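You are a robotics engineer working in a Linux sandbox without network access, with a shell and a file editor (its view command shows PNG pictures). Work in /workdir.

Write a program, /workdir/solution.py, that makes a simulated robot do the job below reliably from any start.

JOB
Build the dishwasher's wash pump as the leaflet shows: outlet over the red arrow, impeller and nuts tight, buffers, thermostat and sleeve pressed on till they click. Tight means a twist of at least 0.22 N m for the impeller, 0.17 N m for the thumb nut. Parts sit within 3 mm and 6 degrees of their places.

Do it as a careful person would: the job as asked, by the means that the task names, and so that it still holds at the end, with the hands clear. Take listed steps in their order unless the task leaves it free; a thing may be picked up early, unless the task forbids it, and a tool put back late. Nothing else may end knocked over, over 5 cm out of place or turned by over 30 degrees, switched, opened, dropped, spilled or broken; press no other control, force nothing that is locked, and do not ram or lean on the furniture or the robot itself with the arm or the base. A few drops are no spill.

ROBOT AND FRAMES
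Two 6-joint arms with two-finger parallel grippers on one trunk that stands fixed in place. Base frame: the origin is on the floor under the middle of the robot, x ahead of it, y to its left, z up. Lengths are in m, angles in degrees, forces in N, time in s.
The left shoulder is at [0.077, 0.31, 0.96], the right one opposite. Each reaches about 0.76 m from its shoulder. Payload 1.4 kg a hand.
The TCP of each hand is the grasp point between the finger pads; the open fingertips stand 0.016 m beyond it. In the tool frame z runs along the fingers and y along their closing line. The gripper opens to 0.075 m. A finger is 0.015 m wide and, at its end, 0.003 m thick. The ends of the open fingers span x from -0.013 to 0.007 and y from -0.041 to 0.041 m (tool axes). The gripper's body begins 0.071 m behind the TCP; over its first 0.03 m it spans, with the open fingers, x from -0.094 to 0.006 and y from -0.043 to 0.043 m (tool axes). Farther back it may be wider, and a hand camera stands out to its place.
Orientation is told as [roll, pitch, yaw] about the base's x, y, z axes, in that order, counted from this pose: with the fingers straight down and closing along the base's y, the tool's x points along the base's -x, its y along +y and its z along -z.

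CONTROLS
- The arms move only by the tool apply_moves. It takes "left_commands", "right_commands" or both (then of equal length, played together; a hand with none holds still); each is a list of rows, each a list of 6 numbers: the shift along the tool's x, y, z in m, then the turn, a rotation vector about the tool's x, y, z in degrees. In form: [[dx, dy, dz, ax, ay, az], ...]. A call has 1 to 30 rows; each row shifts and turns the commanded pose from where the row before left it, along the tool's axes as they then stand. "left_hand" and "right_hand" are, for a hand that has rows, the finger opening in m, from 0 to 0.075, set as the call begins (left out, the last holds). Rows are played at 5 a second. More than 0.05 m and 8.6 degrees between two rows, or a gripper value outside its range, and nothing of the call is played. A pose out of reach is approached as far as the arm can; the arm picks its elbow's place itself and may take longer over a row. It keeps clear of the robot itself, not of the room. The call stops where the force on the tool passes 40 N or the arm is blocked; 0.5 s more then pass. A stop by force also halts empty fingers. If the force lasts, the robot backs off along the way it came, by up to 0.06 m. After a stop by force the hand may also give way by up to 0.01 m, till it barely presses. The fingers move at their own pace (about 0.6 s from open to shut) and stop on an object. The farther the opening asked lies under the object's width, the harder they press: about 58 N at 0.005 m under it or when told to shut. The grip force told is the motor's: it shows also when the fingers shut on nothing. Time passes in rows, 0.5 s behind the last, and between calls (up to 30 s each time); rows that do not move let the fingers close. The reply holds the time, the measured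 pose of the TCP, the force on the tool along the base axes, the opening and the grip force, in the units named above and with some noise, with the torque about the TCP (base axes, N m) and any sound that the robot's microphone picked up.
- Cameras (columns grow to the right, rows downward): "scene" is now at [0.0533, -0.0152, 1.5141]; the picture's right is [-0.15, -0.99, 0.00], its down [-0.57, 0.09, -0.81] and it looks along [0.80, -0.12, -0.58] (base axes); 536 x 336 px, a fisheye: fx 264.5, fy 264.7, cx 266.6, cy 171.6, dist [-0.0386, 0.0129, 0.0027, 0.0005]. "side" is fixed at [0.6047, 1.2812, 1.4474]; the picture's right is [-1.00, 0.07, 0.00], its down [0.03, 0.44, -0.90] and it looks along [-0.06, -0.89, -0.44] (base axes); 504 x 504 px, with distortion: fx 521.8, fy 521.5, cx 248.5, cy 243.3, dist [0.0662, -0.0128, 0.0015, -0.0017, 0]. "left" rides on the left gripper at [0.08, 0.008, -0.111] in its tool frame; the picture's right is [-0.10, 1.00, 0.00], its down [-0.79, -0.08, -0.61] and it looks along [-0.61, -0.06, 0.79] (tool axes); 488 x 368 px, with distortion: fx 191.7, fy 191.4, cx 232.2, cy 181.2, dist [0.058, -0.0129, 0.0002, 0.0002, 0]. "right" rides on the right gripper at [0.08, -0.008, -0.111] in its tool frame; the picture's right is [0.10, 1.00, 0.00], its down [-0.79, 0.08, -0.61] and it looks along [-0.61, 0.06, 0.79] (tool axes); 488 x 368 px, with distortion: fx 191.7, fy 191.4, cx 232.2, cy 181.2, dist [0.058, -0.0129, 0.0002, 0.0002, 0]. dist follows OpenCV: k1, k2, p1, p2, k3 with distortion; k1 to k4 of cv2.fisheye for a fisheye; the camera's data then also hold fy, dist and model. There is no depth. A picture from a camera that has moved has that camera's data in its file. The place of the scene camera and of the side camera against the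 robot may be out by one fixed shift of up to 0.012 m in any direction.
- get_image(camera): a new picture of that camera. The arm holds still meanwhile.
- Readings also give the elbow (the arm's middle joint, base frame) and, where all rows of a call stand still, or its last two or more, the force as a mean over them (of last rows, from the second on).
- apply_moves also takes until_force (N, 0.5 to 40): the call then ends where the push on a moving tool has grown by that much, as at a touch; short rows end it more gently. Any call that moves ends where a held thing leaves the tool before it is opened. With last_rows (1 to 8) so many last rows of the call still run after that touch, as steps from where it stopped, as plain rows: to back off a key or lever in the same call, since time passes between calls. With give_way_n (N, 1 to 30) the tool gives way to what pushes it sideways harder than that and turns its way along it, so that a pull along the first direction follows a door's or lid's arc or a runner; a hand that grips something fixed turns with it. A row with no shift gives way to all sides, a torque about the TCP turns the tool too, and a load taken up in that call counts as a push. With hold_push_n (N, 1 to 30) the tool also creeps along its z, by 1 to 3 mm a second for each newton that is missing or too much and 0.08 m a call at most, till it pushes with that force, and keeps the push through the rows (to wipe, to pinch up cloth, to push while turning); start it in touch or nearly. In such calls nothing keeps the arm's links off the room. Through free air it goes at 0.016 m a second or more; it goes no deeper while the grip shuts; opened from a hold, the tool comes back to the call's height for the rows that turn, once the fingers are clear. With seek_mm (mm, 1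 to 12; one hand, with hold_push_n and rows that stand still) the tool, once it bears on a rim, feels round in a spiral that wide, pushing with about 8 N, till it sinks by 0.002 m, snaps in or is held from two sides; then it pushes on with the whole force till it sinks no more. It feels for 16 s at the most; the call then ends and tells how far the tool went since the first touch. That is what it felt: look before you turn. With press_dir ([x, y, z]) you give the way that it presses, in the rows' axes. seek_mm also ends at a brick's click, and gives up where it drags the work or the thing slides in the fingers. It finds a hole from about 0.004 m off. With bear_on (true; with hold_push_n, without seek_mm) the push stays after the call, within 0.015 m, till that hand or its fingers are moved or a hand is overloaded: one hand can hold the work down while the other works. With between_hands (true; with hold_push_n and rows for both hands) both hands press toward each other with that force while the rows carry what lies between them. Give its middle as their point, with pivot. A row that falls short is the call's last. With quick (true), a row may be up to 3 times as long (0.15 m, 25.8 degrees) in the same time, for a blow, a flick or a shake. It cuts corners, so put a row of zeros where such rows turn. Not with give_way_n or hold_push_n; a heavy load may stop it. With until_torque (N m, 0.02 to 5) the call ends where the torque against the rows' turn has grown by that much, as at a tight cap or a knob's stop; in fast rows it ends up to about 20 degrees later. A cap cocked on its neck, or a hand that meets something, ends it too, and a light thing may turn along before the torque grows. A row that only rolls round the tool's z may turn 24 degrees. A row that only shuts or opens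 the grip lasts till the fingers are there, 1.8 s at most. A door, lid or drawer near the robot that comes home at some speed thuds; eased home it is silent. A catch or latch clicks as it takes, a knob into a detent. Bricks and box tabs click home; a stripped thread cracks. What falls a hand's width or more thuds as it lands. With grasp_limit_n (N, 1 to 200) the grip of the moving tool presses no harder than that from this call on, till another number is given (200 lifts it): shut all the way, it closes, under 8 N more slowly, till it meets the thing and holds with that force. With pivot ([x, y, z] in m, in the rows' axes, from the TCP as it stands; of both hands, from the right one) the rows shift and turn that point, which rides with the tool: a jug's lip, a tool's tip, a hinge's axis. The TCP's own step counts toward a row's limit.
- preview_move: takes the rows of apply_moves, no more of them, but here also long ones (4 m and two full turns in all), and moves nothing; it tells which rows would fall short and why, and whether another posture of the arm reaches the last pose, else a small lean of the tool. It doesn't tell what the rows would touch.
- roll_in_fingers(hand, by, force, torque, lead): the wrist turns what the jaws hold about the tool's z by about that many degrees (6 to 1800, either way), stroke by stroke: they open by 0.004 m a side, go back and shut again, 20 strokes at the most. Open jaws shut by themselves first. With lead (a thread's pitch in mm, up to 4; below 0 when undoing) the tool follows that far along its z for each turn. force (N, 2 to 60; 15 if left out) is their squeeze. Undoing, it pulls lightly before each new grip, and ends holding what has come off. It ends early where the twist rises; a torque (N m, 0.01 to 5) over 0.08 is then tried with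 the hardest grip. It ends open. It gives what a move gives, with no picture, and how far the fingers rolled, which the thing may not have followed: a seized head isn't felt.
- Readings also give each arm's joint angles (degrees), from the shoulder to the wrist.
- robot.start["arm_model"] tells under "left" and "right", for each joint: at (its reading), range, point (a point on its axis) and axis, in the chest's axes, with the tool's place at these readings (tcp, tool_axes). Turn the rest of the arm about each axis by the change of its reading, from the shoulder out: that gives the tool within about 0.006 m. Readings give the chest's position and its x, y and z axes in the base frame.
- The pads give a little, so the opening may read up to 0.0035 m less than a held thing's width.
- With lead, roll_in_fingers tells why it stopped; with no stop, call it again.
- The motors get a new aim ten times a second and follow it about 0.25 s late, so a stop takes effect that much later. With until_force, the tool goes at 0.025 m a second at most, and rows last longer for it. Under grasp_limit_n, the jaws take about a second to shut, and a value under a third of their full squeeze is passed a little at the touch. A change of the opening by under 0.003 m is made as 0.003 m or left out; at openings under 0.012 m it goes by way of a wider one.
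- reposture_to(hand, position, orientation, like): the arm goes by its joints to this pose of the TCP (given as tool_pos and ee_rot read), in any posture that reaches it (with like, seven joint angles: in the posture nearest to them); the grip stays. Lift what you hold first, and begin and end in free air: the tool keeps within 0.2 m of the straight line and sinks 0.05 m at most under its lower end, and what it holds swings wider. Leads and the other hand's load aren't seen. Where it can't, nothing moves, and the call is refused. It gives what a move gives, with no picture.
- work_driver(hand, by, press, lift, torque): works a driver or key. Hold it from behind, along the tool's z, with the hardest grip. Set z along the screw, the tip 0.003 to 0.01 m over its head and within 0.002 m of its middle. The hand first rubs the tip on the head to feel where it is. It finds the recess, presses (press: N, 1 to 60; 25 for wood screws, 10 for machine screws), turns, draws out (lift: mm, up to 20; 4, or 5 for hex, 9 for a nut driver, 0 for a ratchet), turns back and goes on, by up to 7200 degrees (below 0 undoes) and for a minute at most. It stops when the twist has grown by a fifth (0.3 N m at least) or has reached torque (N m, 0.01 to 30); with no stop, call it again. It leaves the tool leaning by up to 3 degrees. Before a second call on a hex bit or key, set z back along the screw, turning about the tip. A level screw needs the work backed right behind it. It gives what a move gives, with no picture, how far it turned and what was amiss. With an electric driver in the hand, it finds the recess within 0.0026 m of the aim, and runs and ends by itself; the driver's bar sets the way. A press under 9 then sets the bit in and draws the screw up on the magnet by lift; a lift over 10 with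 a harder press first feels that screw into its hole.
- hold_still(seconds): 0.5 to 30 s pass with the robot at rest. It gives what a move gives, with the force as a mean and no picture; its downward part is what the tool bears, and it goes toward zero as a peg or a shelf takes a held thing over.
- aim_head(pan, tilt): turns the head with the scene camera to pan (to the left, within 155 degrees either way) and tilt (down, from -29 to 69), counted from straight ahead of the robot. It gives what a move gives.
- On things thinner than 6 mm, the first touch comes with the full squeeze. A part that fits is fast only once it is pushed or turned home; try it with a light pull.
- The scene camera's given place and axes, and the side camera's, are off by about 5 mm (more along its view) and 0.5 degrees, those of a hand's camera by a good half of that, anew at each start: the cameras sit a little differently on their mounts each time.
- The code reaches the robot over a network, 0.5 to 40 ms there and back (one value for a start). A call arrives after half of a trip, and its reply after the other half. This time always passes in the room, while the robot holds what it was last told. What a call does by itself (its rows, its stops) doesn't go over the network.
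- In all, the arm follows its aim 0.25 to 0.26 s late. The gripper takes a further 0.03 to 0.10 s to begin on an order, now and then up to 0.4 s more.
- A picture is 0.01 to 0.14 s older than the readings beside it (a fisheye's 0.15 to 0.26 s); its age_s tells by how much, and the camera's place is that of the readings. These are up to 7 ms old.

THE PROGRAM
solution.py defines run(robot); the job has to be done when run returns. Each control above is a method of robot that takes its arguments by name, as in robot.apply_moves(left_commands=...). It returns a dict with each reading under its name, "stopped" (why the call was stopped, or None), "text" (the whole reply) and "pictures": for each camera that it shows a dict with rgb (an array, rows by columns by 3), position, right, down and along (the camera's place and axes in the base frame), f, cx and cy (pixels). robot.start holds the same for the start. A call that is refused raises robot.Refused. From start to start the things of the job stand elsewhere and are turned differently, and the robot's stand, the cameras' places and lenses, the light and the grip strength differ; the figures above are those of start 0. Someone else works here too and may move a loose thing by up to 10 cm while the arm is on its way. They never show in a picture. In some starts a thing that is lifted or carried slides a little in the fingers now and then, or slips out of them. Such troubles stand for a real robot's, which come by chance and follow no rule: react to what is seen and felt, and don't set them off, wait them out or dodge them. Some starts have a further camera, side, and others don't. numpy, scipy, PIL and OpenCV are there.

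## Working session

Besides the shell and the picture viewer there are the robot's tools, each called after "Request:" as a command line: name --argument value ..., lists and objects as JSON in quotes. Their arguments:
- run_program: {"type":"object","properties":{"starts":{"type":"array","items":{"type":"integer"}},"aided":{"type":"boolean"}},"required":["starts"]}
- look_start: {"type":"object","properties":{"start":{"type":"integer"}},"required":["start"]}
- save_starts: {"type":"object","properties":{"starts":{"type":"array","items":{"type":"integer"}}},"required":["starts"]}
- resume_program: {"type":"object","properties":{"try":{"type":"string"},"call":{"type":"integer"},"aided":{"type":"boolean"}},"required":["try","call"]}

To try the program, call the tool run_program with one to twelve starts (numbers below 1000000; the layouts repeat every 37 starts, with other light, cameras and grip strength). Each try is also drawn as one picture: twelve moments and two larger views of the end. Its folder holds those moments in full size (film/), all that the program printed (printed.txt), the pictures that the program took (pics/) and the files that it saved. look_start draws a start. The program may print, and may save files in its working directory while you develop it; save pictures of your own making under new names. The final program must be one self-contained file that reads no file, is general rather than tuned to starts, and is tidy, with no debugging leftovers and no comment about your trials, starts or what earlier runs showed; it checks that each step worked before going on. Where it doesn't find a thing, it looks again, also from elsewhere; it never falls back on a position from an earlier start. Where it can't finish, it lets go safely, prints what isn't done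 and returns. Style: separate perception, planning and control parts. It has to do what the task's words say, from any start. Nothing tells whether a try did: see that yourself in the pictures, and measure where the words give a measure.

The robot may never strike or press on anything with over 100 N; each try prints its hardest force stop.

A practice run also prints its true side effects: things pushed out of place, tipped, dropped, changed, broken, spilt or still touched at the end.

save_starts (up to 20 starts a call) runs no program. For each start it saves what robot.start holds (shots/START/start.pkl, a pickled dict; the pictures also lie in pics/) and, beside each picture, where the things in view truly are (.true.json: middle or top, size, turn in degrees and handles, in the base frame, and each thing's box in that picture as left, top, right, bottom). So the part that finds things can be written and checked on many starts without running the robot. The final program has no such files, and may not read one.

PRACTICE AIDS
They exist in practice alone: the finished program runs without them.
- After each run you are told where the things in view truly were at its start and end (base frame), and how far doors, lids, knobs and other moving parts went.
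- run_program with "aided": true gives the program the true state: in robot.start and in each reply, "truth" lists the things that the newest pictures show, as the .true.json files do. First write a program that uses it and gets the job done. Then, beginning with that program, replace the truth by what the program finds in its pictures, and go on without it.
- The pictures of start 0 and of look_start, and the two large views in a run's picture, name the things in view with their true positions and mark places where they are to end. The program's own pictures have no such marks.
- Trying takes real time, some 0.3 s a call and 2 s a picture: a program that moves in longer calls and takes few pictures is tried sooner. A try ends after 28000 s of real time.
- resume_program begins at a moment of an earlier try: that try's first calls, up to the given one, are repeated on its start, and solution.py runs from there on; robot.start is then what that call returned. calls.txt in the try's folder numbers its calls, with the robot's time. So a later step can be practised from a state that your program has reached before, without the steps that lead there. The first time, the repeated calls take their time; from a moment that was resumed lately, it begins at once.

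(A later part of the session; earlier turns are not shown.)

```bash
cd /workdir; ls; wc -l src/*.py; cat src/a_geometry.py src/b_models.py
```

```text
__pycache__
an1.py
an2.py
ba0.py
cal1.py
col1.py
det1.py
det2.py
df2.py
df3.py
dimfit.py
ed.py
fake.py
fing.py
fit0.pkl
g1.py
g2.py
geo.py
lib.py
m1.py
m2.py
mk.sh
pics
pl1.py
runs
shots
solution.py
src
start0
tab.py
tmp
todo.json
v
v1.py
x2.py
x3.py
x4.py
x5.py
   195 src/a_geometry.py
   230 src/b_models.py
   213 src/c_world.py
   252 src/d_vision.py
    36 src/dev.py
   228 src/e_find.py
   361 src/f_plan.py
   130 src/g_control.py
   140 src/h_moves.py
   193 src/i_skills.py
    61 src/xlib.py
  2039 total
"""Assembles the dishwasher's wash pump with two arms.

Lengths are in mm and angles in radians, except where a name or a comment says degrees.
Poses are 4 x 4 matrices; a twist is (shift of the origin, turn).

Parts of the file: geometry, models, perception, planning, control, skills, the job.
"""
import itertools
from collections import namedtuple

import cv2
import numpy as np
from scipy.spatial import ConvexHull, cKDTree
from scipy.spatial.transform import Rotation

# =============================================================================================
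# Geometry and kinematics
# =============================================================================================

DEG = np.pi / 180
X, Y, Z = np.eye(3)
SIGN = {'left': 1, 'right': -1}
OTHER = {'left': 'right', 'right': 'left'}
FINGERS_DOWN = np.diag([-1., 1., -1.])
JOINT_AXES = (Z, Y, Y, Y, X, Z)
LINKS = np.array([(20, 0, 0), (0, 0, 264), (245, 0, 60), (0, 0, -74), (0, 0, 0), (-44, 0, -166.3)])
JOINT_LOW = np.array([-130, -85, -60, -176, -86, -116]) * DEG
JOINT_HIGH = np.array([130, 100, 84, -3, 86, 116]) * DEG
STRETCH = 507.0  # from the shoulder to the wrist, with the elbow still a little bent


class Trouble(Exception):
    """A step did not work out."""


def norm(vectors):
    return np.sqrt(np.sum(np.square(vectors), axis=-1))


def skew(v):
    return np.array([[0, -v[2], v[1]], [v[2], 0, -v[0]], [-v[1], v[0], 0]])


def rotation(vector):
    return cv2.Rodrigues(np.array(vector, float))[0]


def rotation_vector(matrix):
    return Rotation.from_matrix(matrix).as_rotvec()


def pose(place=(0, 0, 0), axes=None):
    result = np.eye(4)
    result[:3, 3] = place
    if axes is not None:
        result[:3, :3] = axes
    return result


def turned(vector):
    return pose(axes=rotation(vector))


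def inverse(a):
    return pose(-a[:3, :3].T @ a[:3, 3], a[:3, :3].T)


def transform(a, points):
    return np.asarray(points, float) @ a[:3, :3].T + a[:3, 3]


def raised(a, height):
    return pose(Z * height) @ a


def between(a, b, share):
    turn = rotation_vector(b[:3, :3] @ a[:3, :3].T)
    return pose(a[:3, 3] + share * (b[:3, 3] - a[:3, 3]), rotation(turn * share) @ a[:3, :3])


def difference(goal, a):
    """Shift and turn that bring pose a to the goal."""
    return np.r_[goal[:3, 3] - a[:3, 3], rotation_vector(goal[:3, :3] @ a[:3, :3].T)]


def twist_at(point):
    """Matrix that expresses a twist as the shift of the given point and the turn."""
    result = np.eye(6)
    result[:3, 3:] = -skew(point)
    return result


def wrap(angle):
    return (angle + np.pi) % (2 * np.pi) - np.pi


def polar(radius, angle, height=0.):
    angle = np.asarray(angle, float)
    return np.stack([radius * np.cos(angle), radius * np.sin(angle), height + 0 * angle], -1)


def ring(radius, height=0., count=10):
    return polar(radius, np.arange(count) * 2 * np.pi / count, height)


def bearing(vector):
    return np.arctan2(vector[1], vector[0])


def tilt_of(a):
    return np.arccos(np.clip(a[2, 2], -1, 1))


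def hand_axes(heading, lean):
    """Tool axes for fingers that point down and lean forward, toward the heading."""
    return rotation(Z * heading) @ rotation(-Y * lean) @ FINGERS_DOWN


def shoulder(side):
    return np.array([60., 300. * SIGN[side], 960.])


def chain(side, q):
    """Tool pose, joint places and joint axes for joint angles q."""
    place, axes = shoulder(side), np.eye(3)
    places, directions = np.empty((6, 3)), np.empty((6, 3))
    for k in range(6):
        places[k], directions[k] = place, axes @ JOINT_AXES[k]
        axes = axes @ rotation(JOINT_AXES[k] * q[k])
        place = place + axes @ LINKS[k]
    return pose(place, axes @ FINGERS_DOWN), places, directions


def forward(side, q):
    return chain(side, q)[0]


def jacobian(side, q, point=None):
    """Shift of a point that rides with the tool (the TCP if none), and turn, for each joint."""
    tool, places, directions = chain(side, q)
    point = tool[:3, 3] if point is None else point
    return np.vstack([np.cross(directions, point - places).T, directions.T])


def solve_joints(side, tool):
    """Joint angles for a tool pose, and how far it lies inside the arm's range (about mm)."""
    axes = tool[:3, :3] @ FINGERS_DOWN
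    wrist = tool[:3, 3] - axes @ LINKS[5] - shoulder(side)
    swing = bearing(wrist)
    axes = rotation(-Z * swing) @ axes
    pitch, sway = np.arctan2(axes[0, 2], axes[2, 2]), -np.arcsin(np.clip(axes[1, 2], -1, 1))
    roll = bearing((rotation(Y * pitch) @ rotation(X * sway)).T @ axes[:, 0])
    out = np.hypot(*wrist[:2]) - LINKS[0, 0] - LINKS[3, 2] * np.sin(pitch)
    up = wrist[2] - LINKS[3, 2] * np.cos(pitch)
    upper, lower, span = norm(LINKS[1]), norm(LINKS[2]), np.hypot(out, up)
    bend = np.arccos(np.clip((span ** 2 - upper ** 2 - lower ** 2) / (2 * upper * lower), -1, 1))
    lift = np.arctan2(out, up) - np.arctan2(lower * np.sin(bend), upper + lower * np.cos(bend))
    elbow = bend - np.arctan2(LINKS[2, 0], LINKS[2, 2])
    q = np.array([swing, lift, elbow, pitch - lift - elbow, sway, roll])
    return q, min(STRETCH - span, np.min(np.minimum(q - JOINT_LOW, JOINT_HIGH - q)) / DEG)


def gravity_torques(side, q):
    """Rough torques (N m) that the arm's own weight puts on its joints."""
    tool, places, directions = chain(side, q)
    masses = ((1, (places[1] + places[2]) / 2, 1.0), (2, (places[2] + places[3]) / 2, 0.9),
              (2, places[3], 0.4), (5, transform(tool, (-30, 0, -130)), 1.1))
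    torques = np.zeros(6)
    for last, centre, kilograms in masses:
        arm = centre - places[:last + 1]
        axes = directions[:last + 1]
        torques[:last + 1] += kilograms * 9.81e-3 * (arm[:, 0] * axes[:, 1] - arm[:, 1] * axes[:, 0])
    return torques


def reported_tool(reply, side):
    axes = Rotation.from_euler('xyz', reply[side + '_ee_rot'], degrees=True).as_matrix()
    return pose(np.multiply(reply[side + '_tool_pos'], 1000), axes @ FINGERS_DOWN)


def reported_joints(reply, side):
    """Joint angles that agree best with both the rounded tool pose and the rounded angles."""
    a, s = reply[side + '_joint angles'], SIGN[side]
    q = np.array([-s * a[0], a[1], a[3] - 90, a[4] - 90, s * (a[5] - 90), s * a[6]]) * DEG
    weights = np.repeat([.6, 1 / DEG], 3)
    slope = jacobian(side, q) * weights[:, None]
    miss = difference(reported_tool(reply, side), forward(side, q)) * weights
    return q + np.linalg.solve(slope.T @ slope + np.eye(6) / DEG ** 2, slope.T @ miss)


def reported_camera(picture):
    axes = np.column_stack([picture['right'], picture['down'], picture['along']])
    return pose(np.multiply(picture['position'], 1000), Rotation.from_matrix(axes).as_matrix())


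# =============================================================================================
# Models of the parts, the bench and the gripper
# =============================================================================================

# Edges that the cameras look for: T top outer, t top inner, B bottom outer, S side outline.
Tube = namedtuple('Tube', 'inner outer bottom top edges x y', defaults=('', 0., 0.))
# A line counts only from the side that `facing` points to, if that is given.
Line = namedtuple('Line', 'start end facing', defaults=(None,))


class Shape:
    """A rigid thing made of upright tubes and straight lines, standing on its own z = 0."""

    def __init__(self, tubes, lines=(), folds=0, limbs=()):
        self.tubes, self.lines = list(tubes), list(lines)
        self.limbs = limbs  # further shapes, each with its pose in this one
        self.folds = folds  # looks alike this many times in a full turn; 0 if it is round
        self.solids = np.array([t[:4] + t[5:] for t in self.tubes], float).reshape(-1, 6)
        self.cloud = self._surface_points()
        self.height = self.cloud[:, 2].max()
        self.radius = norm(self.cloud[:, :2]).max()
        self.middle = Z * self.height / 2

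    def _surface_points(self, step=4.):
        points = []
        for t in self.tubes:
            angles = np.linspace(0, 2 * np.pi, int(2 * np.pi * t.outer / step) + 5, endpoint=False)
            levels = np.linspace(t.top, t.bottom, int((t.top - t.bottom) / (2 * step)) + 2)
            rings = [(t.outer, z) for z in levels]
            rings += [(r, t.top) for r in np.arange(t.inner, t.outer - 1, 2 * step)]
            points += [polar(r, angles, z) + (t.x, t.y, 0) for r, z in rings]
        for line in self.lines:
            count = int(norm(np.subtract(line.end, line.start)) / step) + 2
            points.append(np.linspace(line.start, line.end, count))
        return np.concatenate(points + [transform(at, limb.cloud) for at, limb in self.limbs])

    def edges(self, eye, step):
        """Points and tangents along the edges as seen from the eye, `step` radians apart."""
        points, tangents = [np.empty((0, 3))], [np.empty((0, 3))]

        def add_line(start, end):
            start, along = np.array(start, float), np.subtract(end, start)
            sight = start + along / 2 - eye
            count = int(np.clip(norm(np.cross(along, sight)) / (sight @ sight) / step, 1, 60))
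            points.append(start + np.outer((np.arange(count) + .5) / count, along))
            tangents.append(np.tile(along / norm(along), (count, 1)))

        for t in self.tubes:
            centre = np.array([t.x, t.y, 0.])
            for mark, radius, z in (('T', t.outer, t.top), ('t', t.inner, t.top),
                                    ('B', t.outer, t.bottom)):
                if mark in t.edges:
                    count = np.clip(5.5 * radius / norm(centre + Z * z - eye) / step, 8, 120)
                    angles = np.linspace(0, 2 * np.pi, int(count), endpoint=False)
                    points.append(polar(radius, angles, z) + centre)
                    tangents.append(polar(1, angles + np.pi / 2))
            if 'S' in t.edges and norm((eye - centre)[:2]) > t.outer:
                spread = np.arccos(t.outer / norm((eye - centre)[:2]))
                for foot in polar(t.outer, bearing(eye - centre) + np.array([-spread, spread])):
                    add_line(centre + foot + Z * t.bottom, centre + foot + Z * t.top)
        for line in self.lines:
            if line.facing is None or (eye - line.start) @ line.facing > 0:
                add_line(line.start, line.end)
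        for at, limb in self.limbs:
            own_points, own_tangents = limb.edges(transform(inverse(at), eye), step)
            points.append(transform(at, own_points))
            tangents.append(own_tangents @ at[:3, :3].T)
        return np.concatenate(points), np.concatenate(tangents)

    def hides(self, points, eye, skin=.3):
        """Which of the points does this shape hide from the eye?"""
        inner, outer, bottom, top, x, y = self.solids.T
        ray = eye - points
        rise = np.where(abs(ray[:, 2:]) < 1e-6, 1e-6, ray[:, 2:])
        low, high = (bottom + skin - points[:, 2:]) / rise, (top - skin - points[:, 2:]) / rise
        enter, leave = np.maximum(np.minimum(low, high), 0), np.minimum(np.maximum(low, high), 1)
        dx, dy = points[:, :1] - x, points[:, 1:2] - y
        a = ray[:, :1] ** 2 + ray[:, 1:2] ** 2 + 1e-9
        b, c = dx * ray[:, :1] + dy * ray[:, 1:2], dx ** 2 + dy ** 2
        nearest, first, last = ((a * s + 2 * b) * s + c for s in
                                (np.minimum(np.maximum(-b / a, enter), leave), enter, leave))
        bore = np.where(inner > 0, (inner + skin) ** 2, -1)
        hidden = np.any((leave > enter) & (nearest < (outer - skin) ** 2)
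                        & (np.maximum(first, last) > bore), axis=1)
        for at, limb in self.limbs:
            hidden |= limb.hides(transform(inverse(at), points), transform(inverse(at), eye))
        return hidden


class Hull:
    """A convex piece of the gripper."""

    def __init__(self, corners):
        self.corners = np.array(corners, float)
        planes = np.unique(ConvexHull(self.corners).equations.round(5), axis=0)
        self.normals, self.offsets = planes[:, :3], planes[:, 3]

    def distance(self, points):
        return np.max(points @ self.normals.T + self.offsets, axis=1)

    def hides(self, points, eye, skin):
        start = points @ self.normals.T + self.offsets - skin
        end = self.normals @ eye + self.offsets - skin
        crossing = start / np.where(abs(start - end) < 1e-9, 1e-9, start - end)
        enter = np.max(np.where(start > 0, np.where(end < 0, crossing, 2), 0), axis=1)
        leave = np.min(np.where((start <= 0) & (end > 0), crossing, 1), axis=1)
        return enter < leave


def box(xs, ys, zs):
    return Hull(list(itertools.product(xs, ys, zs)))


def slab_outline(half, bottom, top, corner):
    """The outline of a flat rectangular thing: the foot of near sides, the top of far ones."""
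    lines = []
    for outward, along in ((X, Y), (-X, Y), (Y, X), (-Y, X)):
        middle, reach = outward * (*half, 0), along * (*half, 0) - along * corner
        lines += [Line(middle - reach + Z * z, middle + reach + Z * z, outward * way)
                  for z, way in ((bottom, 1), (top, -1))]
    return lines


TABLE_HEIGHT = 740.
TRAY_FLOOR, TRAY_RIM = 4., 10.7
TRAYS = {'left tray': (-6.5, 290.5, 0), 'right tray': (-6.5, -291., 0)}  # in the bench's frame
TRAY_HALF = (157.5, 129.)
TRAY_OUTLINE = slab_outline(TRAY_HALF, 0, TRAY_RIM, 12)
HOLDER = (-45.5, 31.)  # the thermostat's stand on the right tray
TABLE_FRONT, TABLE_SIDE = -205., 570.
LEAFLET_FOOT, LEAFLET_SIDE, LEAFLET_TOP = 165., 340., 280.

STUDS = [tuple(p[:2]) for p in polar(56., np.array([0, 120, 240]) * DEG)]
PINS = [(-52., -85.), (-52., 85.)]
CUP, SOCKET = (40., 81.), (-33.7, 0.)
ARROW = [(46.5, -56.7, 8.3), (53.3, -91.8, 8.3), (26.5, -68.3, 8.3)]
BASE_HALF = (80., 110.)

SHAPES = {
    'left tray': Shape([Tube(0, 20, TRAY_FLOOR, 12, '', 94.5, -72.5)], TRAY_OUTLINE, folds=1),
    'right tray': Shape([Tube(4, 7, TRAY_FLOOR, 14, '', *HOLDER)], TRAY_OUTLINE, folds=1),
    'motor': Shape(
        [Tube(38.1, 45.1, 48, 62, 'TtS'), Tube(0, 43, 8, 51), Tube(0, 3.85, 51, 103, 'TS'),
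         Tube(15, 17, 8.3, 30, 'TtBS', *CUP)]
        + [Tube(0, 3.5, 8.3, 20.7, 'TBS', *pin) for pin in PINS]
        + [Tube(0, 9.5, 47.6, 51.6, 'T', *stud) for stud in STUDS]
        + [Tube(0, 2.45, 51.6, 128, 'TBS', *stud) for stud in STUDS],
        slab_outline(BASE_HALF, 0, 8.3, 4)
        + [Line(ARROW[k - 1], ARROW[k]) for k in range(3)], folds=1),
    'buffer': Shape([Tube(0, 11, 0, 18, 'TB')]),
    'capacitor': Shape([Tube(0, 14, 0, 52, 'TBS'), Tube(0, 11.6, 51.9, 52, 'T'),
                        Tube(0, 4, 52, 60)]),
    'slinger': Shape([Tube(4.5, 12, 0, 2, 'TB'), Tube(4.5, 7.7, 2, 9, 'Tt')]),
    'seal plate': Shape(
        [Tube(5, 46.1, 0, 4.5, 'TtB'), Tube(37, 39.6, 4.5, 14, 'Tt'),
         Tube(11.1, 14.8, 4.5, 10.4, 'Tt')]
        + [Tube(3.1, 9.5, 0, 4.5, 'TtB', *stud) for stud in STUDS], folds=3),
    'seal seat': Shape([Tube(4.5, 10.5, 0, 7, 'BS'), Tube(4.5, 9.9, 7, 12, 'Tt')]),
    'spring seal': Shape([Tube(4.5, 11.5, 0, 14, 'TtB')]),
    'impeller': Shape([Tube(14.8, 26, 0, 17, 'TtB'), Tube(4, 14.8, 0, 10)]),
    'gasket': Shape([Tube(40.4, 45.5, 1.9, 2.1, 'Tt'), Tube(41.2, 44.7, 0, 4)]),
    'heater tube': Shape([Tube(31.8, 36, 0, 28, 'TtBS')]),
    'guide ring': Shape([Tube(27.8, 36, 0, 3, 'B'), Tube(27.8, 31.1, 3, 20, 'Tt')]),
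    'housing': Shape(
        [Tube(0, 45.5, 0, 47.5, 'TBS'), Tube(11.8, 14.4, 47.5, 74, 'TtBS'),
         Tube(4.7, 7.1, 47.5, 62.1, 'TtBS', *SOCKET)]
        + [Tube(3.2, 9.5, 40.8, 47.8, 'TtB', *stud) for stud in STUDS],
        folds=1, limbs=[(pose(Z * 30, rotation(Z * -60 * DEG) @ rotation(Y * 90 * DEG)),
                         Shape([Tube(0, 11, 44, 78, 'TS')]))]),
    'nut': Shape([Tube(2.7, 12.3, 7.5, 14, 'TtB'), Tube(2.7, 7, 0, 7.5)]),
    'sleeve': Shape([Tube(15, 23, 0, 4, 'TB'), Tube(15, 17, 4, 40, 'TtS')]),
    'thermostat': Shape([Tube(0, 4, 0, 9, 'BS'), Tube(0, 7, 9, 25, 'TBS'), Tube(0, 5, 25, 27)]),
    'clamp ring': Shape([Tube(19.2, 22, 0, 12, 'TtB')]),
}

# A ring of points on a part with its colour, and by how much (log) its brightness may vary.
Patch = namedtuple('Patch', 'radius height colour gloss', defaults=(.3,))
WHITE, BLACK, BRASS = (215, 203, 188), (33, 31, 28), (150, 105, 36)
PAINT = {
    'buffer': [Patch(5, 18, (112, 106, 106))],
    'capacitor': [Patch(12.8, 52, WHITE), Patch(9, 52, (60, 55, 55), .45)],
    'slinger': [Patch(9.8, 2, BLACK)],
    'seal plate': [Patch(25, 4.5, WHITE)],
    'seal seat': [Patch(7.2, 12, (238, 228, 218), .2)],
    'spring seal': [Patch(8, 14, (138, 127, 113), .35)],
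    'impeller': [Patch(20, 17, (225, 205, 148))],
    'gasket': [Patch(43, 3, (165, 85, 55), .4)],
    'heater tube': [Patch(34, 28, (190, 182, 172), .35)],
    'guide ring': [Patch(29.5, 20, (55, 76, 120), .35)],
    'housing': [Patch(22, 47.5, (66, 62, 60))],
    'nut': [Patch(8, 14, BRASS, .5)],
    'sleeve': [Patch(16, 36, BLACK)],
    'thermostat': [Patch(2.5, 17, (160, 52, 46), .4), Patch(.8, 4, (160, 120, 50), .6)],
    'clamp ring': [Patch(20.6, 12, (130, 128, 118), .5)],
}
PARTS = list(PAINT) + ['buffer', 'nut', 'nut']
GASKET_RAILS = 8.

FULL_OPENING = 75.
# Cuts through a finger: z, far x, near x, thickness.
FINGER_CUTS = [(16.5, -7, 6, 1.8), (6, -13, 7, 3.3), (-9, -22, 7, 4.8), (-27, -40, 7, 11),
               (-48, -93, 7, 22), (-71, -93, 7, 22)]
FINGER = [Hull([(x, y, z) for z, far, near, thick in FINGER_CUTS[a:b]
                for x in (far, near) for y in (0, thick)]) for a, b in ((0, 3), (2, 4), (3, 6))]
PALM = [box((-94, 8), (-50, 50), (-86, -63)),
        Hull([p + (-44, 0, 0) for z in (-86, -200) for p in polar(33, np.arange(8) * 45 * DEG, z)])]
CAMERA_MOUNT = [box((-14, 76), (-16, 16), (-130, -113)), box((72, 110), (-22, 22), (-135, -100))]
# The outline of the open fingers as the left hand's own camera sees it.
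FINGER_OUTLINES = [
    [(0.4, 37.89, 16.8), (-6.6, 37.99, 16.3), (-12.6, 37.42, 6.3), (-21.6, 37.2, -8.7), (-39.6, 38.69, -26.7)],
    [(6.9, 39.36, 15.3), (6.9, 43.45, -8.2), (6.9, 46.84, -19.2), (6.9, 54.09, -36.0)],
    [(3.4, -37.99, 16.8), (-6.6, -38.04, 16.3), (-12.6, -37.35, 6.3), (-21.6, -36.83, -8.7), (-39.6, -38.47, -26.7)],
    [(6.9, -39.28, 15.3), (6.9, -43.36, -8.2), (6.9, -46.87, -19.2), (6.9, -54.09, -36.0)],
    [(5.4, 6.6, -63.2), (5.4, 21.6, -63.2)],
    [(6.4, -2.4, -74.1), (6.4, -15.4, -74.1)]]


def finger_outline(side):
    mirror = np.array([1, SIGN[side], 1])
    return Shape([], [Line(mirror * a, mirror * b) for outline in FINGER_OUTLINES
                      for a, b in zip(outline, outline[1:])])


def gripper_pieces(opening, with_camera=True):
    """The gripper's hulls, each with the pose that takes tool coordinates into its own."""
    fingers = [(hull, pose(-Y * opening / 2, np.diag([1, s, 1])))
               for s in (1, -1) for hull in FINGER]
    return fingers + [(hull, pose()) for hull in PALM + CAMERA_MOUNT * with_camera]
```

```bash
cd /workdir; cat src/c_world.py src/d_vision.py
```

```text
# =============================================================================================
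# Perception: one Kalman filter holds the arms' errors and the poses of all things
# =============================================================================================

def spread(across, up, tilt, turn):
    """Standard deviations of a pose, from mm and degrees."""
    return np.array([across, across, up, tilt * DEG, tilt * DEG, turn * DEG])


class Node:
    """A frame whose pose within its parent is estimated; a thing, if it has a shape."""

    def __init__(self, world, name, parent, local, deviation, shape=None):
        self.name, self.parent, self.local, self.shape = name, parent, local, shape
        self.slots = world.reserve(deviation)
        self.misses = 0  # pictures in a row that should have shown the thing and did not

    def locate(self, state, known):
        """The pose in the room, and how its twist depends on the state."""
        if self not in known:
            above, slope = (self.parent.locate(state, known) if self.parent
                            else (pose(), np.zeros((6, len(state)))))
            here, slope = above @ self.corrected(state), slope.copy()
            slope[:, self.slots] += twist_at(-here[:3, 3]) @ np.kron(np.eye(2), above[:3, :3])
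            known[self] = here, slope
        return known[self]

    def corrected(self, state):
        error = state[self.slots]
        return pose(self.local[:3, 3] + error[:3], rotation(error[3:]) @ self.local[:3, :3])


class Hand:
    """The true tool frame: the joint readings plus offsets, sag, backlash and a wandering rest."""

    SLACK = np.array([.12, .08, .08, .15, .15, .15]) * DEG

    def __init__(self, world, side, trunk):
        self.side, self.parent = side, None
        self.mounting = Node(world, 'shoulder', trunk, pose(shoulder(side)), spread(2, 2, .4, .1))
        self.offset = world.reserve(np.array([1, 1, 1.2, 2.5, 2.5, 2.5]) * DEG)
        self.sag = world.reserve(np.array([.001, .05, .06, .3, .3, .1]) * DEG,
                                 np.array([0, .07, .07, .4, .4, .2]) * DEG)
        self.backlash = world.reserve(np.array([.08, .04, .04, .08, .08, .08]) * DEG,
                                      np.array([-.15, -.02, 0, -.05, -.1, -.1]) * DEG)
        self.slack = world.reserve(self.SLACK)
        self.q, self.sense, self.load = np.zeros(6), np.zeros(6), np.zeros(6)
        self.opening = self.width = FULL_OPENING  # now, and when it last took hold
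        self.fingers = Node(world, 'fingers', self, pose(), np.zeros(6), finger_outline(side))

    def bend(self, state, q):
        """True joint angles less the readings."""
        return (state[self.offset] + state[self.sag] * (gravity_torques(self.side, q) + self.load)
                + state[self.backlash] * self.sense + state[self.slack])

    def base(self, state, known):
        above, slope = self.mounting.locate(state, known)
        return above @ pose(-shoulder(self.side)), slope

    def locate(self, state, known):
        if self not in known:
            base, slope = self.base(state, known)
            tool, places, axes = chain(self.side, self.q + self.bend(state, self.q))
            axes, slope = axes @ base[:3, :3].T, slope.copy()
            joints = np.vstack([np.cross(transform(base, places), axes).T, axes.T])
            torques = gravity_torques(self.side, self.q) + self.load
            for slots, factor in ((self.offset, 1), (self.sag, torques),
                                  (self.backlash, self.sense), (self.slack, 1)):
                slope[:, slots] += joints * factor
            known[self] = base @ tool, slope
        return known[self]


class World:
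    """What is known about the robot and the things, with its uncertainty."""

    def __init__(self, start):
        self.state, self.covariance, self.known = np.zeros(0), np.zeros((0, 0)), {}
        self.trunk = Node(self, 'trunk', None, pose(Z * 960), spread(1, 4, .7, 1.5))
        self.floor = Node(self, 'floor', self.trunk, pose(-Z * 960), spread(0, 0, 0, 0))
        self.hands = {side: Hand(self, side, self.floor) for side in SIGN}
        self.cameras = {'scene': Node(self, 'scene', self.floor, pose(), spread(8, 8, .7, .7))}
        for side, hand in self.hands.items():
            mount = inverse(reported_tool(start, side)) @ reported_camera(start['pictures'][side])
            self.cameras[side] = Node(self, side, hand, mount, spread(2.4, 2.6, .25, .25))
        self.bench = Node(self, 'bench', None, pose(), np.zeros(6))
        self.things = []
        self.trays, self.motor = [self.add(name) for name in TRAYS], self.add('motor')
        self.parts = [self.add(name) for name in PARTS]

    def reserve(self, deviation, mean=0.):
        first, count = len(self.state), len(deviation)
        self.state = np.r_[self.state, np.zeros(count) + mean]
        self.covariance = np.pad(self.covariance, (0, count))
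        self.covariance[first:, first:] = np.diag(np.square(deviation))
        self.known = {}
        return slice(first, first + count)

    def pose(self, node):
        return node.locate(self.state, self.known)[0]

    def place(self, node):
        return self.pose(node)[:3, 3]

    def relative(self, node, base):
        return inverse(self.pose(base)) @ self.pose(node)

    def doubt(self, node, base):
        """Standard deviation (mm) of a node's place relative to another, in the worst direction."""
        slope = node.locate(self.state, self.known)[1] - base.locate(self.state, self.known)[1]
        slope = twist_at(self.place(node))[:3] @ slope
        return np.sqrt(np.linalg.eigvalsh(slope @ self.covariance @ slope.T)[-1])

    def family(self, node):
        """A node with all that rides on it."""
        return [node] + [member for thing in self.things if thing.parent is node
                         for member in self.family(thing)]

    def found(self):
        return [thing for thing in self.things if thing.parent is not None]

    def lay(self, thing, there, deviation):
        """Takes a thing to lie on the bench at this pose in the room."""
        self.put(thing, self.bench, inverse(self.pose(self.bench)) @ there, deviation)

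    def snapshot(self):
        return (self.state.copy(), self.covariance.copy(),
                [(thing, thing.parent, thing.local) for thing in self.things])

    def restore(self, snapshot):
        self.state, self.covariance, self.known = snapshot[0].copy(), snapshot[1].copy(), {}
        for thing, parent, local in snapshot[2]:
            thing.parent, thing.local = parent, local

    def correct(self, state, covariance):
        self.state, self.covariance, self.known = state, (covariance + covariance.T) / 2, {}
        for thing in self.things:
            thing.local = thing.corrected(state)
            state[thing.slots] = 0

    def put(self, node, parent, local, deviation):
        """Forgets what was known of a node's pose and gives it this one."""
        node.parent, node.local, self.known = parent, local, {}
        self.state[node.slots] = 0
        self.covariance[node.slots] = self.covariance[:, node.slots] = 0
        self.loosen(node, deviation)

    def loosen(self, node, deviation):
        self.covariance[node.slots, node.slots] += np.diag(np.square(deviation))

    def attach(self, node, parent):
        """From now on the node rides with another parent."""
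        here, slope = node.locate(self.state, self.known)
        above, parent_slope = parent.locate(self.state, self.known)
        change = np.eye(len(self.state))
        change[node.slots] = (np.kron(np.eye(2), above[:3, :3].T) @ twist_at(here[:3, 3])
                              @ (slope - parent_slope))
        node.parent, node.local = parent, inverse(above) @ here
        self.state[node.slots] = 0
        self.correct(self.state, change @ self.covariance @ change.T)

    def measure(self, rows, misses, deviation):
        """Kalman update with linear measurements: rows @ change of state = misses."""
        shared = self.covariance @ rows.T
        gain = shared @ np.linalg.inv(rows @ shared + np.diag(np.square(deviation)))
        self.correct(self.state + gain @ misses, self.covariance - gain @ shared.T)

    def constrain(self, node, base, goal, axes, deviation):
        """Uses contact: in the chosen axes of the base, the node has the goal's pose."""
        above = self.pose(base)
        slope = node.locate(self.state, self.known)[1] - base.locate(self.state, self.known)[1]
        slope = np.kron(np.eye(2), above[:3, :3].T) @ twist_at(self.place(node)) @ slope
        self.measure(slope[axes], difference(goal, self.relative(node, base))[axes], deviation)

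    def joints_moved(self, side, q, sense, opening):
        """Takes new joint readings; the farther an arm moves, the less its slack is known."""
        hand = self.hands[side]
        step = np.maximum(abs(q - hand.q) - .15 * DEG, 0)
        kept = np.exp(-step.sum() / .5 - .05 * (step > 0) - .15 * abs(sense - hand.sense))
        hand.q, hand.sense, hand.opening, self.known = q, sense, opening, {}
        self.state[hand.slack] *= kept
        self.covariance[hand.slack] *= kept[:, None]
        self.covariance[:, hand.slack] *= kept
        self.covariance[hand.slack, hand.slack] += np.diag((1 - kept ** 2) * Hand.SLACK ** 2)

    def arm_frame(self, side):
        return self.hands[side].base(self.state, self.known)[0]

    def joints_for(self, side, tool, near=None):
        """The readings at which a hand truly has this pose, and the margin to the arm's limits."""
        local = inverse(self.arm_frame(side)) @ tool
        q, margin = solve_joints(side, local)
        q = q - self.hands[side].bend(self.state, q if near is None else near)
        return q, min(margin + 3, solve_joints(side, forward(side, q))[1])

    def tool_at(self, side, q):
        return self.arm_frame(side) @ forward(side, q + self.hands[side].bend(self.state, q))

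    def add(self, name):
        """A thing that has not been found yet."""
        self.things.append(Node(self, name, None, pose(), np.zeros(6), SHAPES[name]))
        return self.things[-1]

    def tray_margin(self, points):
        """How far points lie inside the outline of the nearest tray."""
        inside = [TRAY_HALF - abs(transform(inverse(self.pose(tray)), points)[..., :2])
                  for tray in self.trays]
        return np.min(inside, axis=-1).max(axis=0)

    def support_height(self, points):
        return TABLE_HEIGHT + TRAY_FLOOR * (self.tray_margin(points) > 0)


# =============================================================================================
# Perception: fitting the models to pictures
# =============================================================================================

EDGE_SPACING = 2.5  # pixels between sample points
EDGE_CONTRAST = 9.  # colour step per pixel at which an edge counts half
DIRECTIONS = 8
SEEN = .42  # least quality of a fit that is believed
GONE = .27  # merit under which a thing that should show is taken to be elsewhere
Samples = namedtuple('Samples', 'thing points tangents')


def tone(rgb):
    """Brightness, redness and blueness, as logarithms."""
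    return np.log(rgb + 12) @ np.float32([[1 / 3, 1, 0], [1 / 3, -1, -1], [1 / 3, 0, 1]])


class View:
    """A picture with its lens, prepared for edge search."""

    def __init__(self, picture, camera):
        self.camera, self.rgb = camera, picture['rgb'].astype(np.float32)
        self.focal = np.array([picture['f'], picture.get('fy', picture['f'])])
        self.centre = np.array([picture['cx'], picture['cy']])
        self.fisheye = picture.get('model') == 'fisheye'
        self.lens = picture.get('dist', np.zeros(5))
        self.size = np.array(self.rgb.shape[1::-1])
        self.tones, self.responses = tone(self.rgb), {}
        brightness = cv2.GaussianBlur(self.rgb.mean(axis=2), (0, 0), 1.5)
        self.contrast = EDGE_CONTRAST * (.35 + brightness / 170) / self.softness()

    def softness(self, extra=1.5):
        """Width of the picture's edges in pixels, from how little a further blur flattens them."""
        grey = self.rgb.mean(axis=2)
        sharp, soft = (np.hypot(cv2.Sobel(image, -1, 1, 0), cv2.Sobel(image, -1, 0, 1))
                       for image in (grey, cv2.GaussianBlur(grey, (0, 0), extra)))
        crests = (soft > np.percentile(soft, 93)) & (sharp >= cv2.blur(sharp, (3, 3)) * 1.04)
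        ratio = np.clip(np.median(soft[crests] / sharp[crests]), .4, .85)
        return extra * ratio / np.sqrt(1 - ratio ** 2)

    def project(self, points):
        """Pixels of points given in the camera's frame."""
        x, y, z = np.moveaxis(points, -1, 0)
        k = self.lens
        if self.fisheye:
            r = np.hypot(x, y) + 1e-9
            angle = np.arctan2(r, z)
            scale = angle * np.polyval([k[3], k[2], k[1], k[0], 1], angle ** 2) / r
            return np.stack([x * scale, y * scale], -1) * self.focal + self.centre
        a, b = x / np.maximum(z, 1), y / np.maximum(z, 1)
        r2 = np.minimum(a * a + b * b, 4)
        scale = np.polyval([k[4], k[1], k[0], 1], r2) + 2 * k[2] * b + 2 * k[3] * a
        plane = np.stack([a * scale + k[3] * r2, b * scale + k[2] * r2], -1)
        return plane * self.focal + self.centre

    def contains(self, pixels, border=4):
        return np.all((pixels > border) & (pixels < self.size - 1 - border), axis=-1)

    def read(self, image, pixels, blend=cv2.INTER_LINEAR):
        return cv2.remap(image, pixels.astype(np.float32), None, blend,
                         borderMode=cv2.BORDER_REPLICATE)

    def likeness(self, patch):
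        """How well each pixel agrees with a patch's colour, from 0 to 1."""
        if patch not in self.responses:
            wanted = tone(np.float32(patch.colour))
            leeway = np.float32([patch.gloss, .05, .07]) + np.float32([0, .2, .22]) * abs(wanted)
            miss = np.sum(np.square((self.tones - wanted) / leeway), axis=-1)
            self.responses[patch] = 1 / (1 + np.square(miss / 6))
        return self.responses[patch]

    def response(self, blur):
        """How much each pixel looks like an edge, for each direction of its normal."""
        if blur not in self.responses and blur:
            kernel = np.ones((int(blur) * 2 - 1,) * 2, np.uint8)
            self.responses[blur] = np.array([
                cv2.GaussianBlur(cv2.dilate(layer, kernel), (0, 0), blur * .6)
                for layer in self.response(0)])
        elif blur not in self.responses:
            du, dv = (cv2.Sobel(self.rgb, cv2.CV_32F, a, 1 - a) / 8 for a in (1, 0))
            angles = np.arange(DIRECTIONS) * np.pi / DIRECTIONS
            steps = np.array([norm(du * np.float32(np.cos(a)) + dv * np.float32(np.sin(a)))
                              for a in angles])
            steps = np.maximum(steps - np.roll(steps, DIRECTIONS // 2, axis=0), 0)
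            around = cv2.GaussianBlur(steps.max(axis=0), (0, 0), 2.5)
            self.responses[0] = steps / (steps + (self.contrast + around) * .6)
        return self.responses[blur]

    def edge_score(self, pixels, normals, blur):
        """Summed edge response for each of several placings of the same sample points."""
        layer = np.round(bearing(normals.T).T / np.pi * DIRECTIONS).astype(int) % DIRECTIONS
        pixels = np.clip(pixels, 0, self.size - 1) + layer[..., None] * (0, self.size[1])
        return self.read(self.response(blur).reshape(-1, self.size[0]), pixels).sum(axis=1)

    def nearest_edges(self, pixels, normals, width):
        """Distance along each normal to the likeliest edge, and how far to trust it."""
        reach = int(2 * width + 1) + .5
        steps = np.arange(-reach, reach + .1, .5)
        across = pixels[:, None] + steps[:, None] * normals[:, None]
        along = (normals[:, ::-1] * (1, -1))[:, None]
        profile = sum(self.read(self.rgb, across + s * along, cv2.INTER_CUBIC) for s in (-1, 0, 1))
        slope = norm(profile[:, 2:] - profile[:, :-2]) / 3
        before, here, after, steps = slope[:, :-2], slope[:, 1:-1], slope[:, 2:], steps[2:-2]
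        contrast = self.read(self.contrast, pixels[None])[0]
        merit = ((here >= before) & (here > after)) * here / (here + 2 * contrast[:, None])
        merit = merit * np.exp(-.5 * (steps / width) ** 2)
        best = np.arange(len(pixels)), merit.argmax(axis=1)
        a, b, c = before[best], here[best], after[best]
        offsets = steps[best[1]] + .5 * np.clip(.5 * (a - c) / (a - 2 * b + c - 1e-9), -1, 1)
        strength = (merit[best] > 0) * b ** 2 / (b ** 2 + contrast ** 2)
        return offsets, strength / (1 + (offsets / (.8 * width)) ** 2) ** 2


class Fitter:
    """Moves the world's estimate till the models' edges lie on those of one picture."""

    def __init__(self, world, view):
        self.world, self.view = world, view
        self.random = np.random.default_rng(0)

    def hidden(self, points, eye, ignore=None):
        """Which of the points (in the room) are behind a thing or a gripper?"""
        world = self.world
        result = np.zeros(len(points), bool)
        centre = points.mean(axis=0)
        sight, extent = centre - eye, norm(points - centre).max()
        for thing in world.found():
            if thing is not ignore:
                local = inverse(world.pose(thing))
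                middle = transform(world.pose(thing), thing.shape.middle) - eye
                miss = norm(middle - sight * np.clip(middle @ sight / (sight @ sight), 0, 1))
                if miss < extent + np.hypot(thing.shape.radius, thing.shape.height / 2):
                    result |= thing.shape.hides(transform(local, points), transform(local, eye))
        for hand in world.hands.values():
            tool = inverse(world.pose(hand))
            own = self.view.camera.parent is hand
            for hull, shift in gripper_pieces(hand.opening, with_camera=not own):
                local = shift @ tool
                result |= hull.hides(transform(local, points), transform(local, eye), .8)
        return result

    def sample(self, things):
        """The edge points of these things that should be in the picture."""
        world, view = self.world, self.view
        eye, found = world.place(view.camera), []
        for thing in things:
            here = world.pose(thing)
            points, tangents = thing.shape.edges(transform(inverse(here), eye),
                                                 EDGE_SPACING / view.focal[0])
            seen = transform(world.relative(thing, view.camera), points)
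            keep = view.contains(view.project(seen)) & (seen[:, 2] > .45 * norm(seen))
            if keep.any() and len(thing.shape.tubes):
                keep[keep] = ~self.hidden(transform(here, points[keep]), eye)
            if keep.sum() >= 8:
                found.append(Samples(thing, points[keep], tangents[keep]))
        return found

    def linearise(self, samples, state):
        """Pixels and normals of the samples, and their change with each thing's own twist."""
        known, result = {}, []
        camera, camera_slope = self.view.camera.locate(state, known)
        for thing, points, tangents in samples:
            here, slope = thing.locate(state, known)
            points = transform(here, points)
            centre = points.mean(axis=0)
            seen = transform(inverse(camera), points)
            pixels, *shifted = self.view.project(seen + np.r_[[0 * X], camera[:3, :3] * .1][:, None])
            flow = np.stack(shifted, -1) * 10 - pixels[..., None] * 10
            along = np.einsum('nij,nj->ni', flow, tangents @ here[:3, :3].T)
            normals = along[:, ::-1] * (-1, 1) / (norm(along)[:, None] + 1e-9)
            flow = np.concatenate([flow, np.cross((points - centre)[:, None], flow)], axis=2)
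            result.append((pixels, normals, flow, twist_at(centre) @ (slope - camera_slope),
                           self.model_error(points - centre, centre - camera[:3, 3])))
        return result

    def model_error(self, offsets, sight):
        """Covariance of the twist by which even a perfect fit of a thing may be off."""
        pixel = norm(sight) / self.view.focal[0]
        size, direction = np.sqrt(np.mean(norm(offsets) ** 2)), sight / norm(sight)
        depth = (.08 + .08 * pixel) / size * norm(sight)
        error = np.diag(np.repeat([(.05 + .1 * pixel) ** 2, ((.1 + .15 * pixel) / size) ** 2], 3))
        error[:3, :3] += np.outer(direction, direction) * depth ** 2
        return error

    def search(self, samples):
        """The likeliest state within the uncertainty, found without gradients."""
        world, view = self.world, self.view
        pixels, normals, flows, slopes, _ = zip(*self.linearise(samples, world.state))
        slope = np.vstack(slopes)
        shared = world.covariance @ slope.T
        values, vectors = np.linalg.eigh(slope @ shared)
        values, vectors = values[values > 1e-12], vectors[:, values > 1e-12]
        root = vectors * np.sqrt(values)
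        flow = np.concatenate([f @ root[6 * k:6 * k + 6] for k, f in enumerate(flows)])
        every = max(1, len(flow) // 250)
        pixels, normals = np.concatenate(pixels)[::every], np.concatenate(normals)[::every]
        flow = flow[::every].reshape(2 * len(pixels), -1)
        _, sizes, modes = np.linalg.svd(flow, full_matrices=False)
        sizes = sizes / np.sqrt(len(pixels))
        if sizes[0] < .6:
            return world.state
        modes, sizes = modes[sizes > .3][:8], sizes[sizes > .3][:8]
        flow = (flow @ modes.T).T.astype(np.float32)

        def best_of(tries, blur, count):
            moved = pixels + (tries.astype(np.float32) @ flow).reshape(len(tries), -1, 2)
            score = view.edge_score(moved, normals, blur) * every - .5 * norm(tries) ** 2
            return tries[np.argsort(-score)[:count]]

        blur = next((b for b in (1, 2, 3) if np.prod(np.maximum(2.5 * sizes / b, 1)) < 3000), 5)
        count = int(np.clip(np.prod(np.maximum(3 * sizes / blur, 1)), 60, 5000))
        tries = self.random.normal(size=(count, len(sizes))) * np.minimum(sizes / blur, 1.25)
        tries = best_of(np.r_[tries, 0 * tries[:1]], blur, 16)
        for blur, step in [(b, b) for b in (5, 3, 3, 2, 2, 1, 1) if b <= blur] + [(0, .6), (0, .35)]:
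            noise = self.random.normal(size=(len(tries), 20, len(sizes)))
            noise[:, 0] = 0
            near = tries[:, None] + noise * np.minimum(.7 * step / sizes, .7)
            tries = best_of(near.reshape(-1, len(sizes)), blur, 12)
        return world.state + shared @ (vectors / np.sqrt(values)) @ (tries[0] @ modes)

    def fit(self, things):
        """Updates the world; returns the quality (0 to 1) of each thing that is in view."""
        world = self.world
        samples = self.sample(things)
        if not samples:
            return {}
        prior, state = world.state, self.search(samples)
        if state is not prior:
            world.state, world.known = state, {}
            samples = self.sample(things) or samples
            world.state, world.known = prior, {}
        for width in (1.6, 1.3, 1.1, 1., 1.):
            size = 6 * len(samples)
            information, pull, slopes, quality = np.zeros((size, size)), np.zeros(size), [], {}
            for k, (pixels, normals, flow, slope, error) in enumerate(self.linearise(samples, state)):
                offsets, weights = self.view.nearest_edges(pixels, normals, width)
                quality[samples[k].thing] = weights.mean()
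                weights *= np.clip((weights.mean() - SEEN) / .12 + .7, 0, 1) / .4 ** 2
                rows = np.einsum('ni,nij->nj', normals, flow)
                block, own = rows.T @ (rows * weights[:, None]), slice(6 * k, 6 * k + 6)
                damping = np.linalg.inv(np.eye(6) + block @ error)
                information[own, own] = damping @ block
                pull[own] = damping @ rows.T @ (weights * offsets)
                slopes.append(slope)
            slope = np.vstack(slopes)
            shared = world.covariance @ slope.T
            gain = shared @ np.linalg.inv(np.eye(size) + information @ slope @ shared)
            state = prior + gain @ (pull + information @ slope @ (state - prior))
        world.correct(state, world.covariance - gain @ information @ shared.T)
        return quality
```

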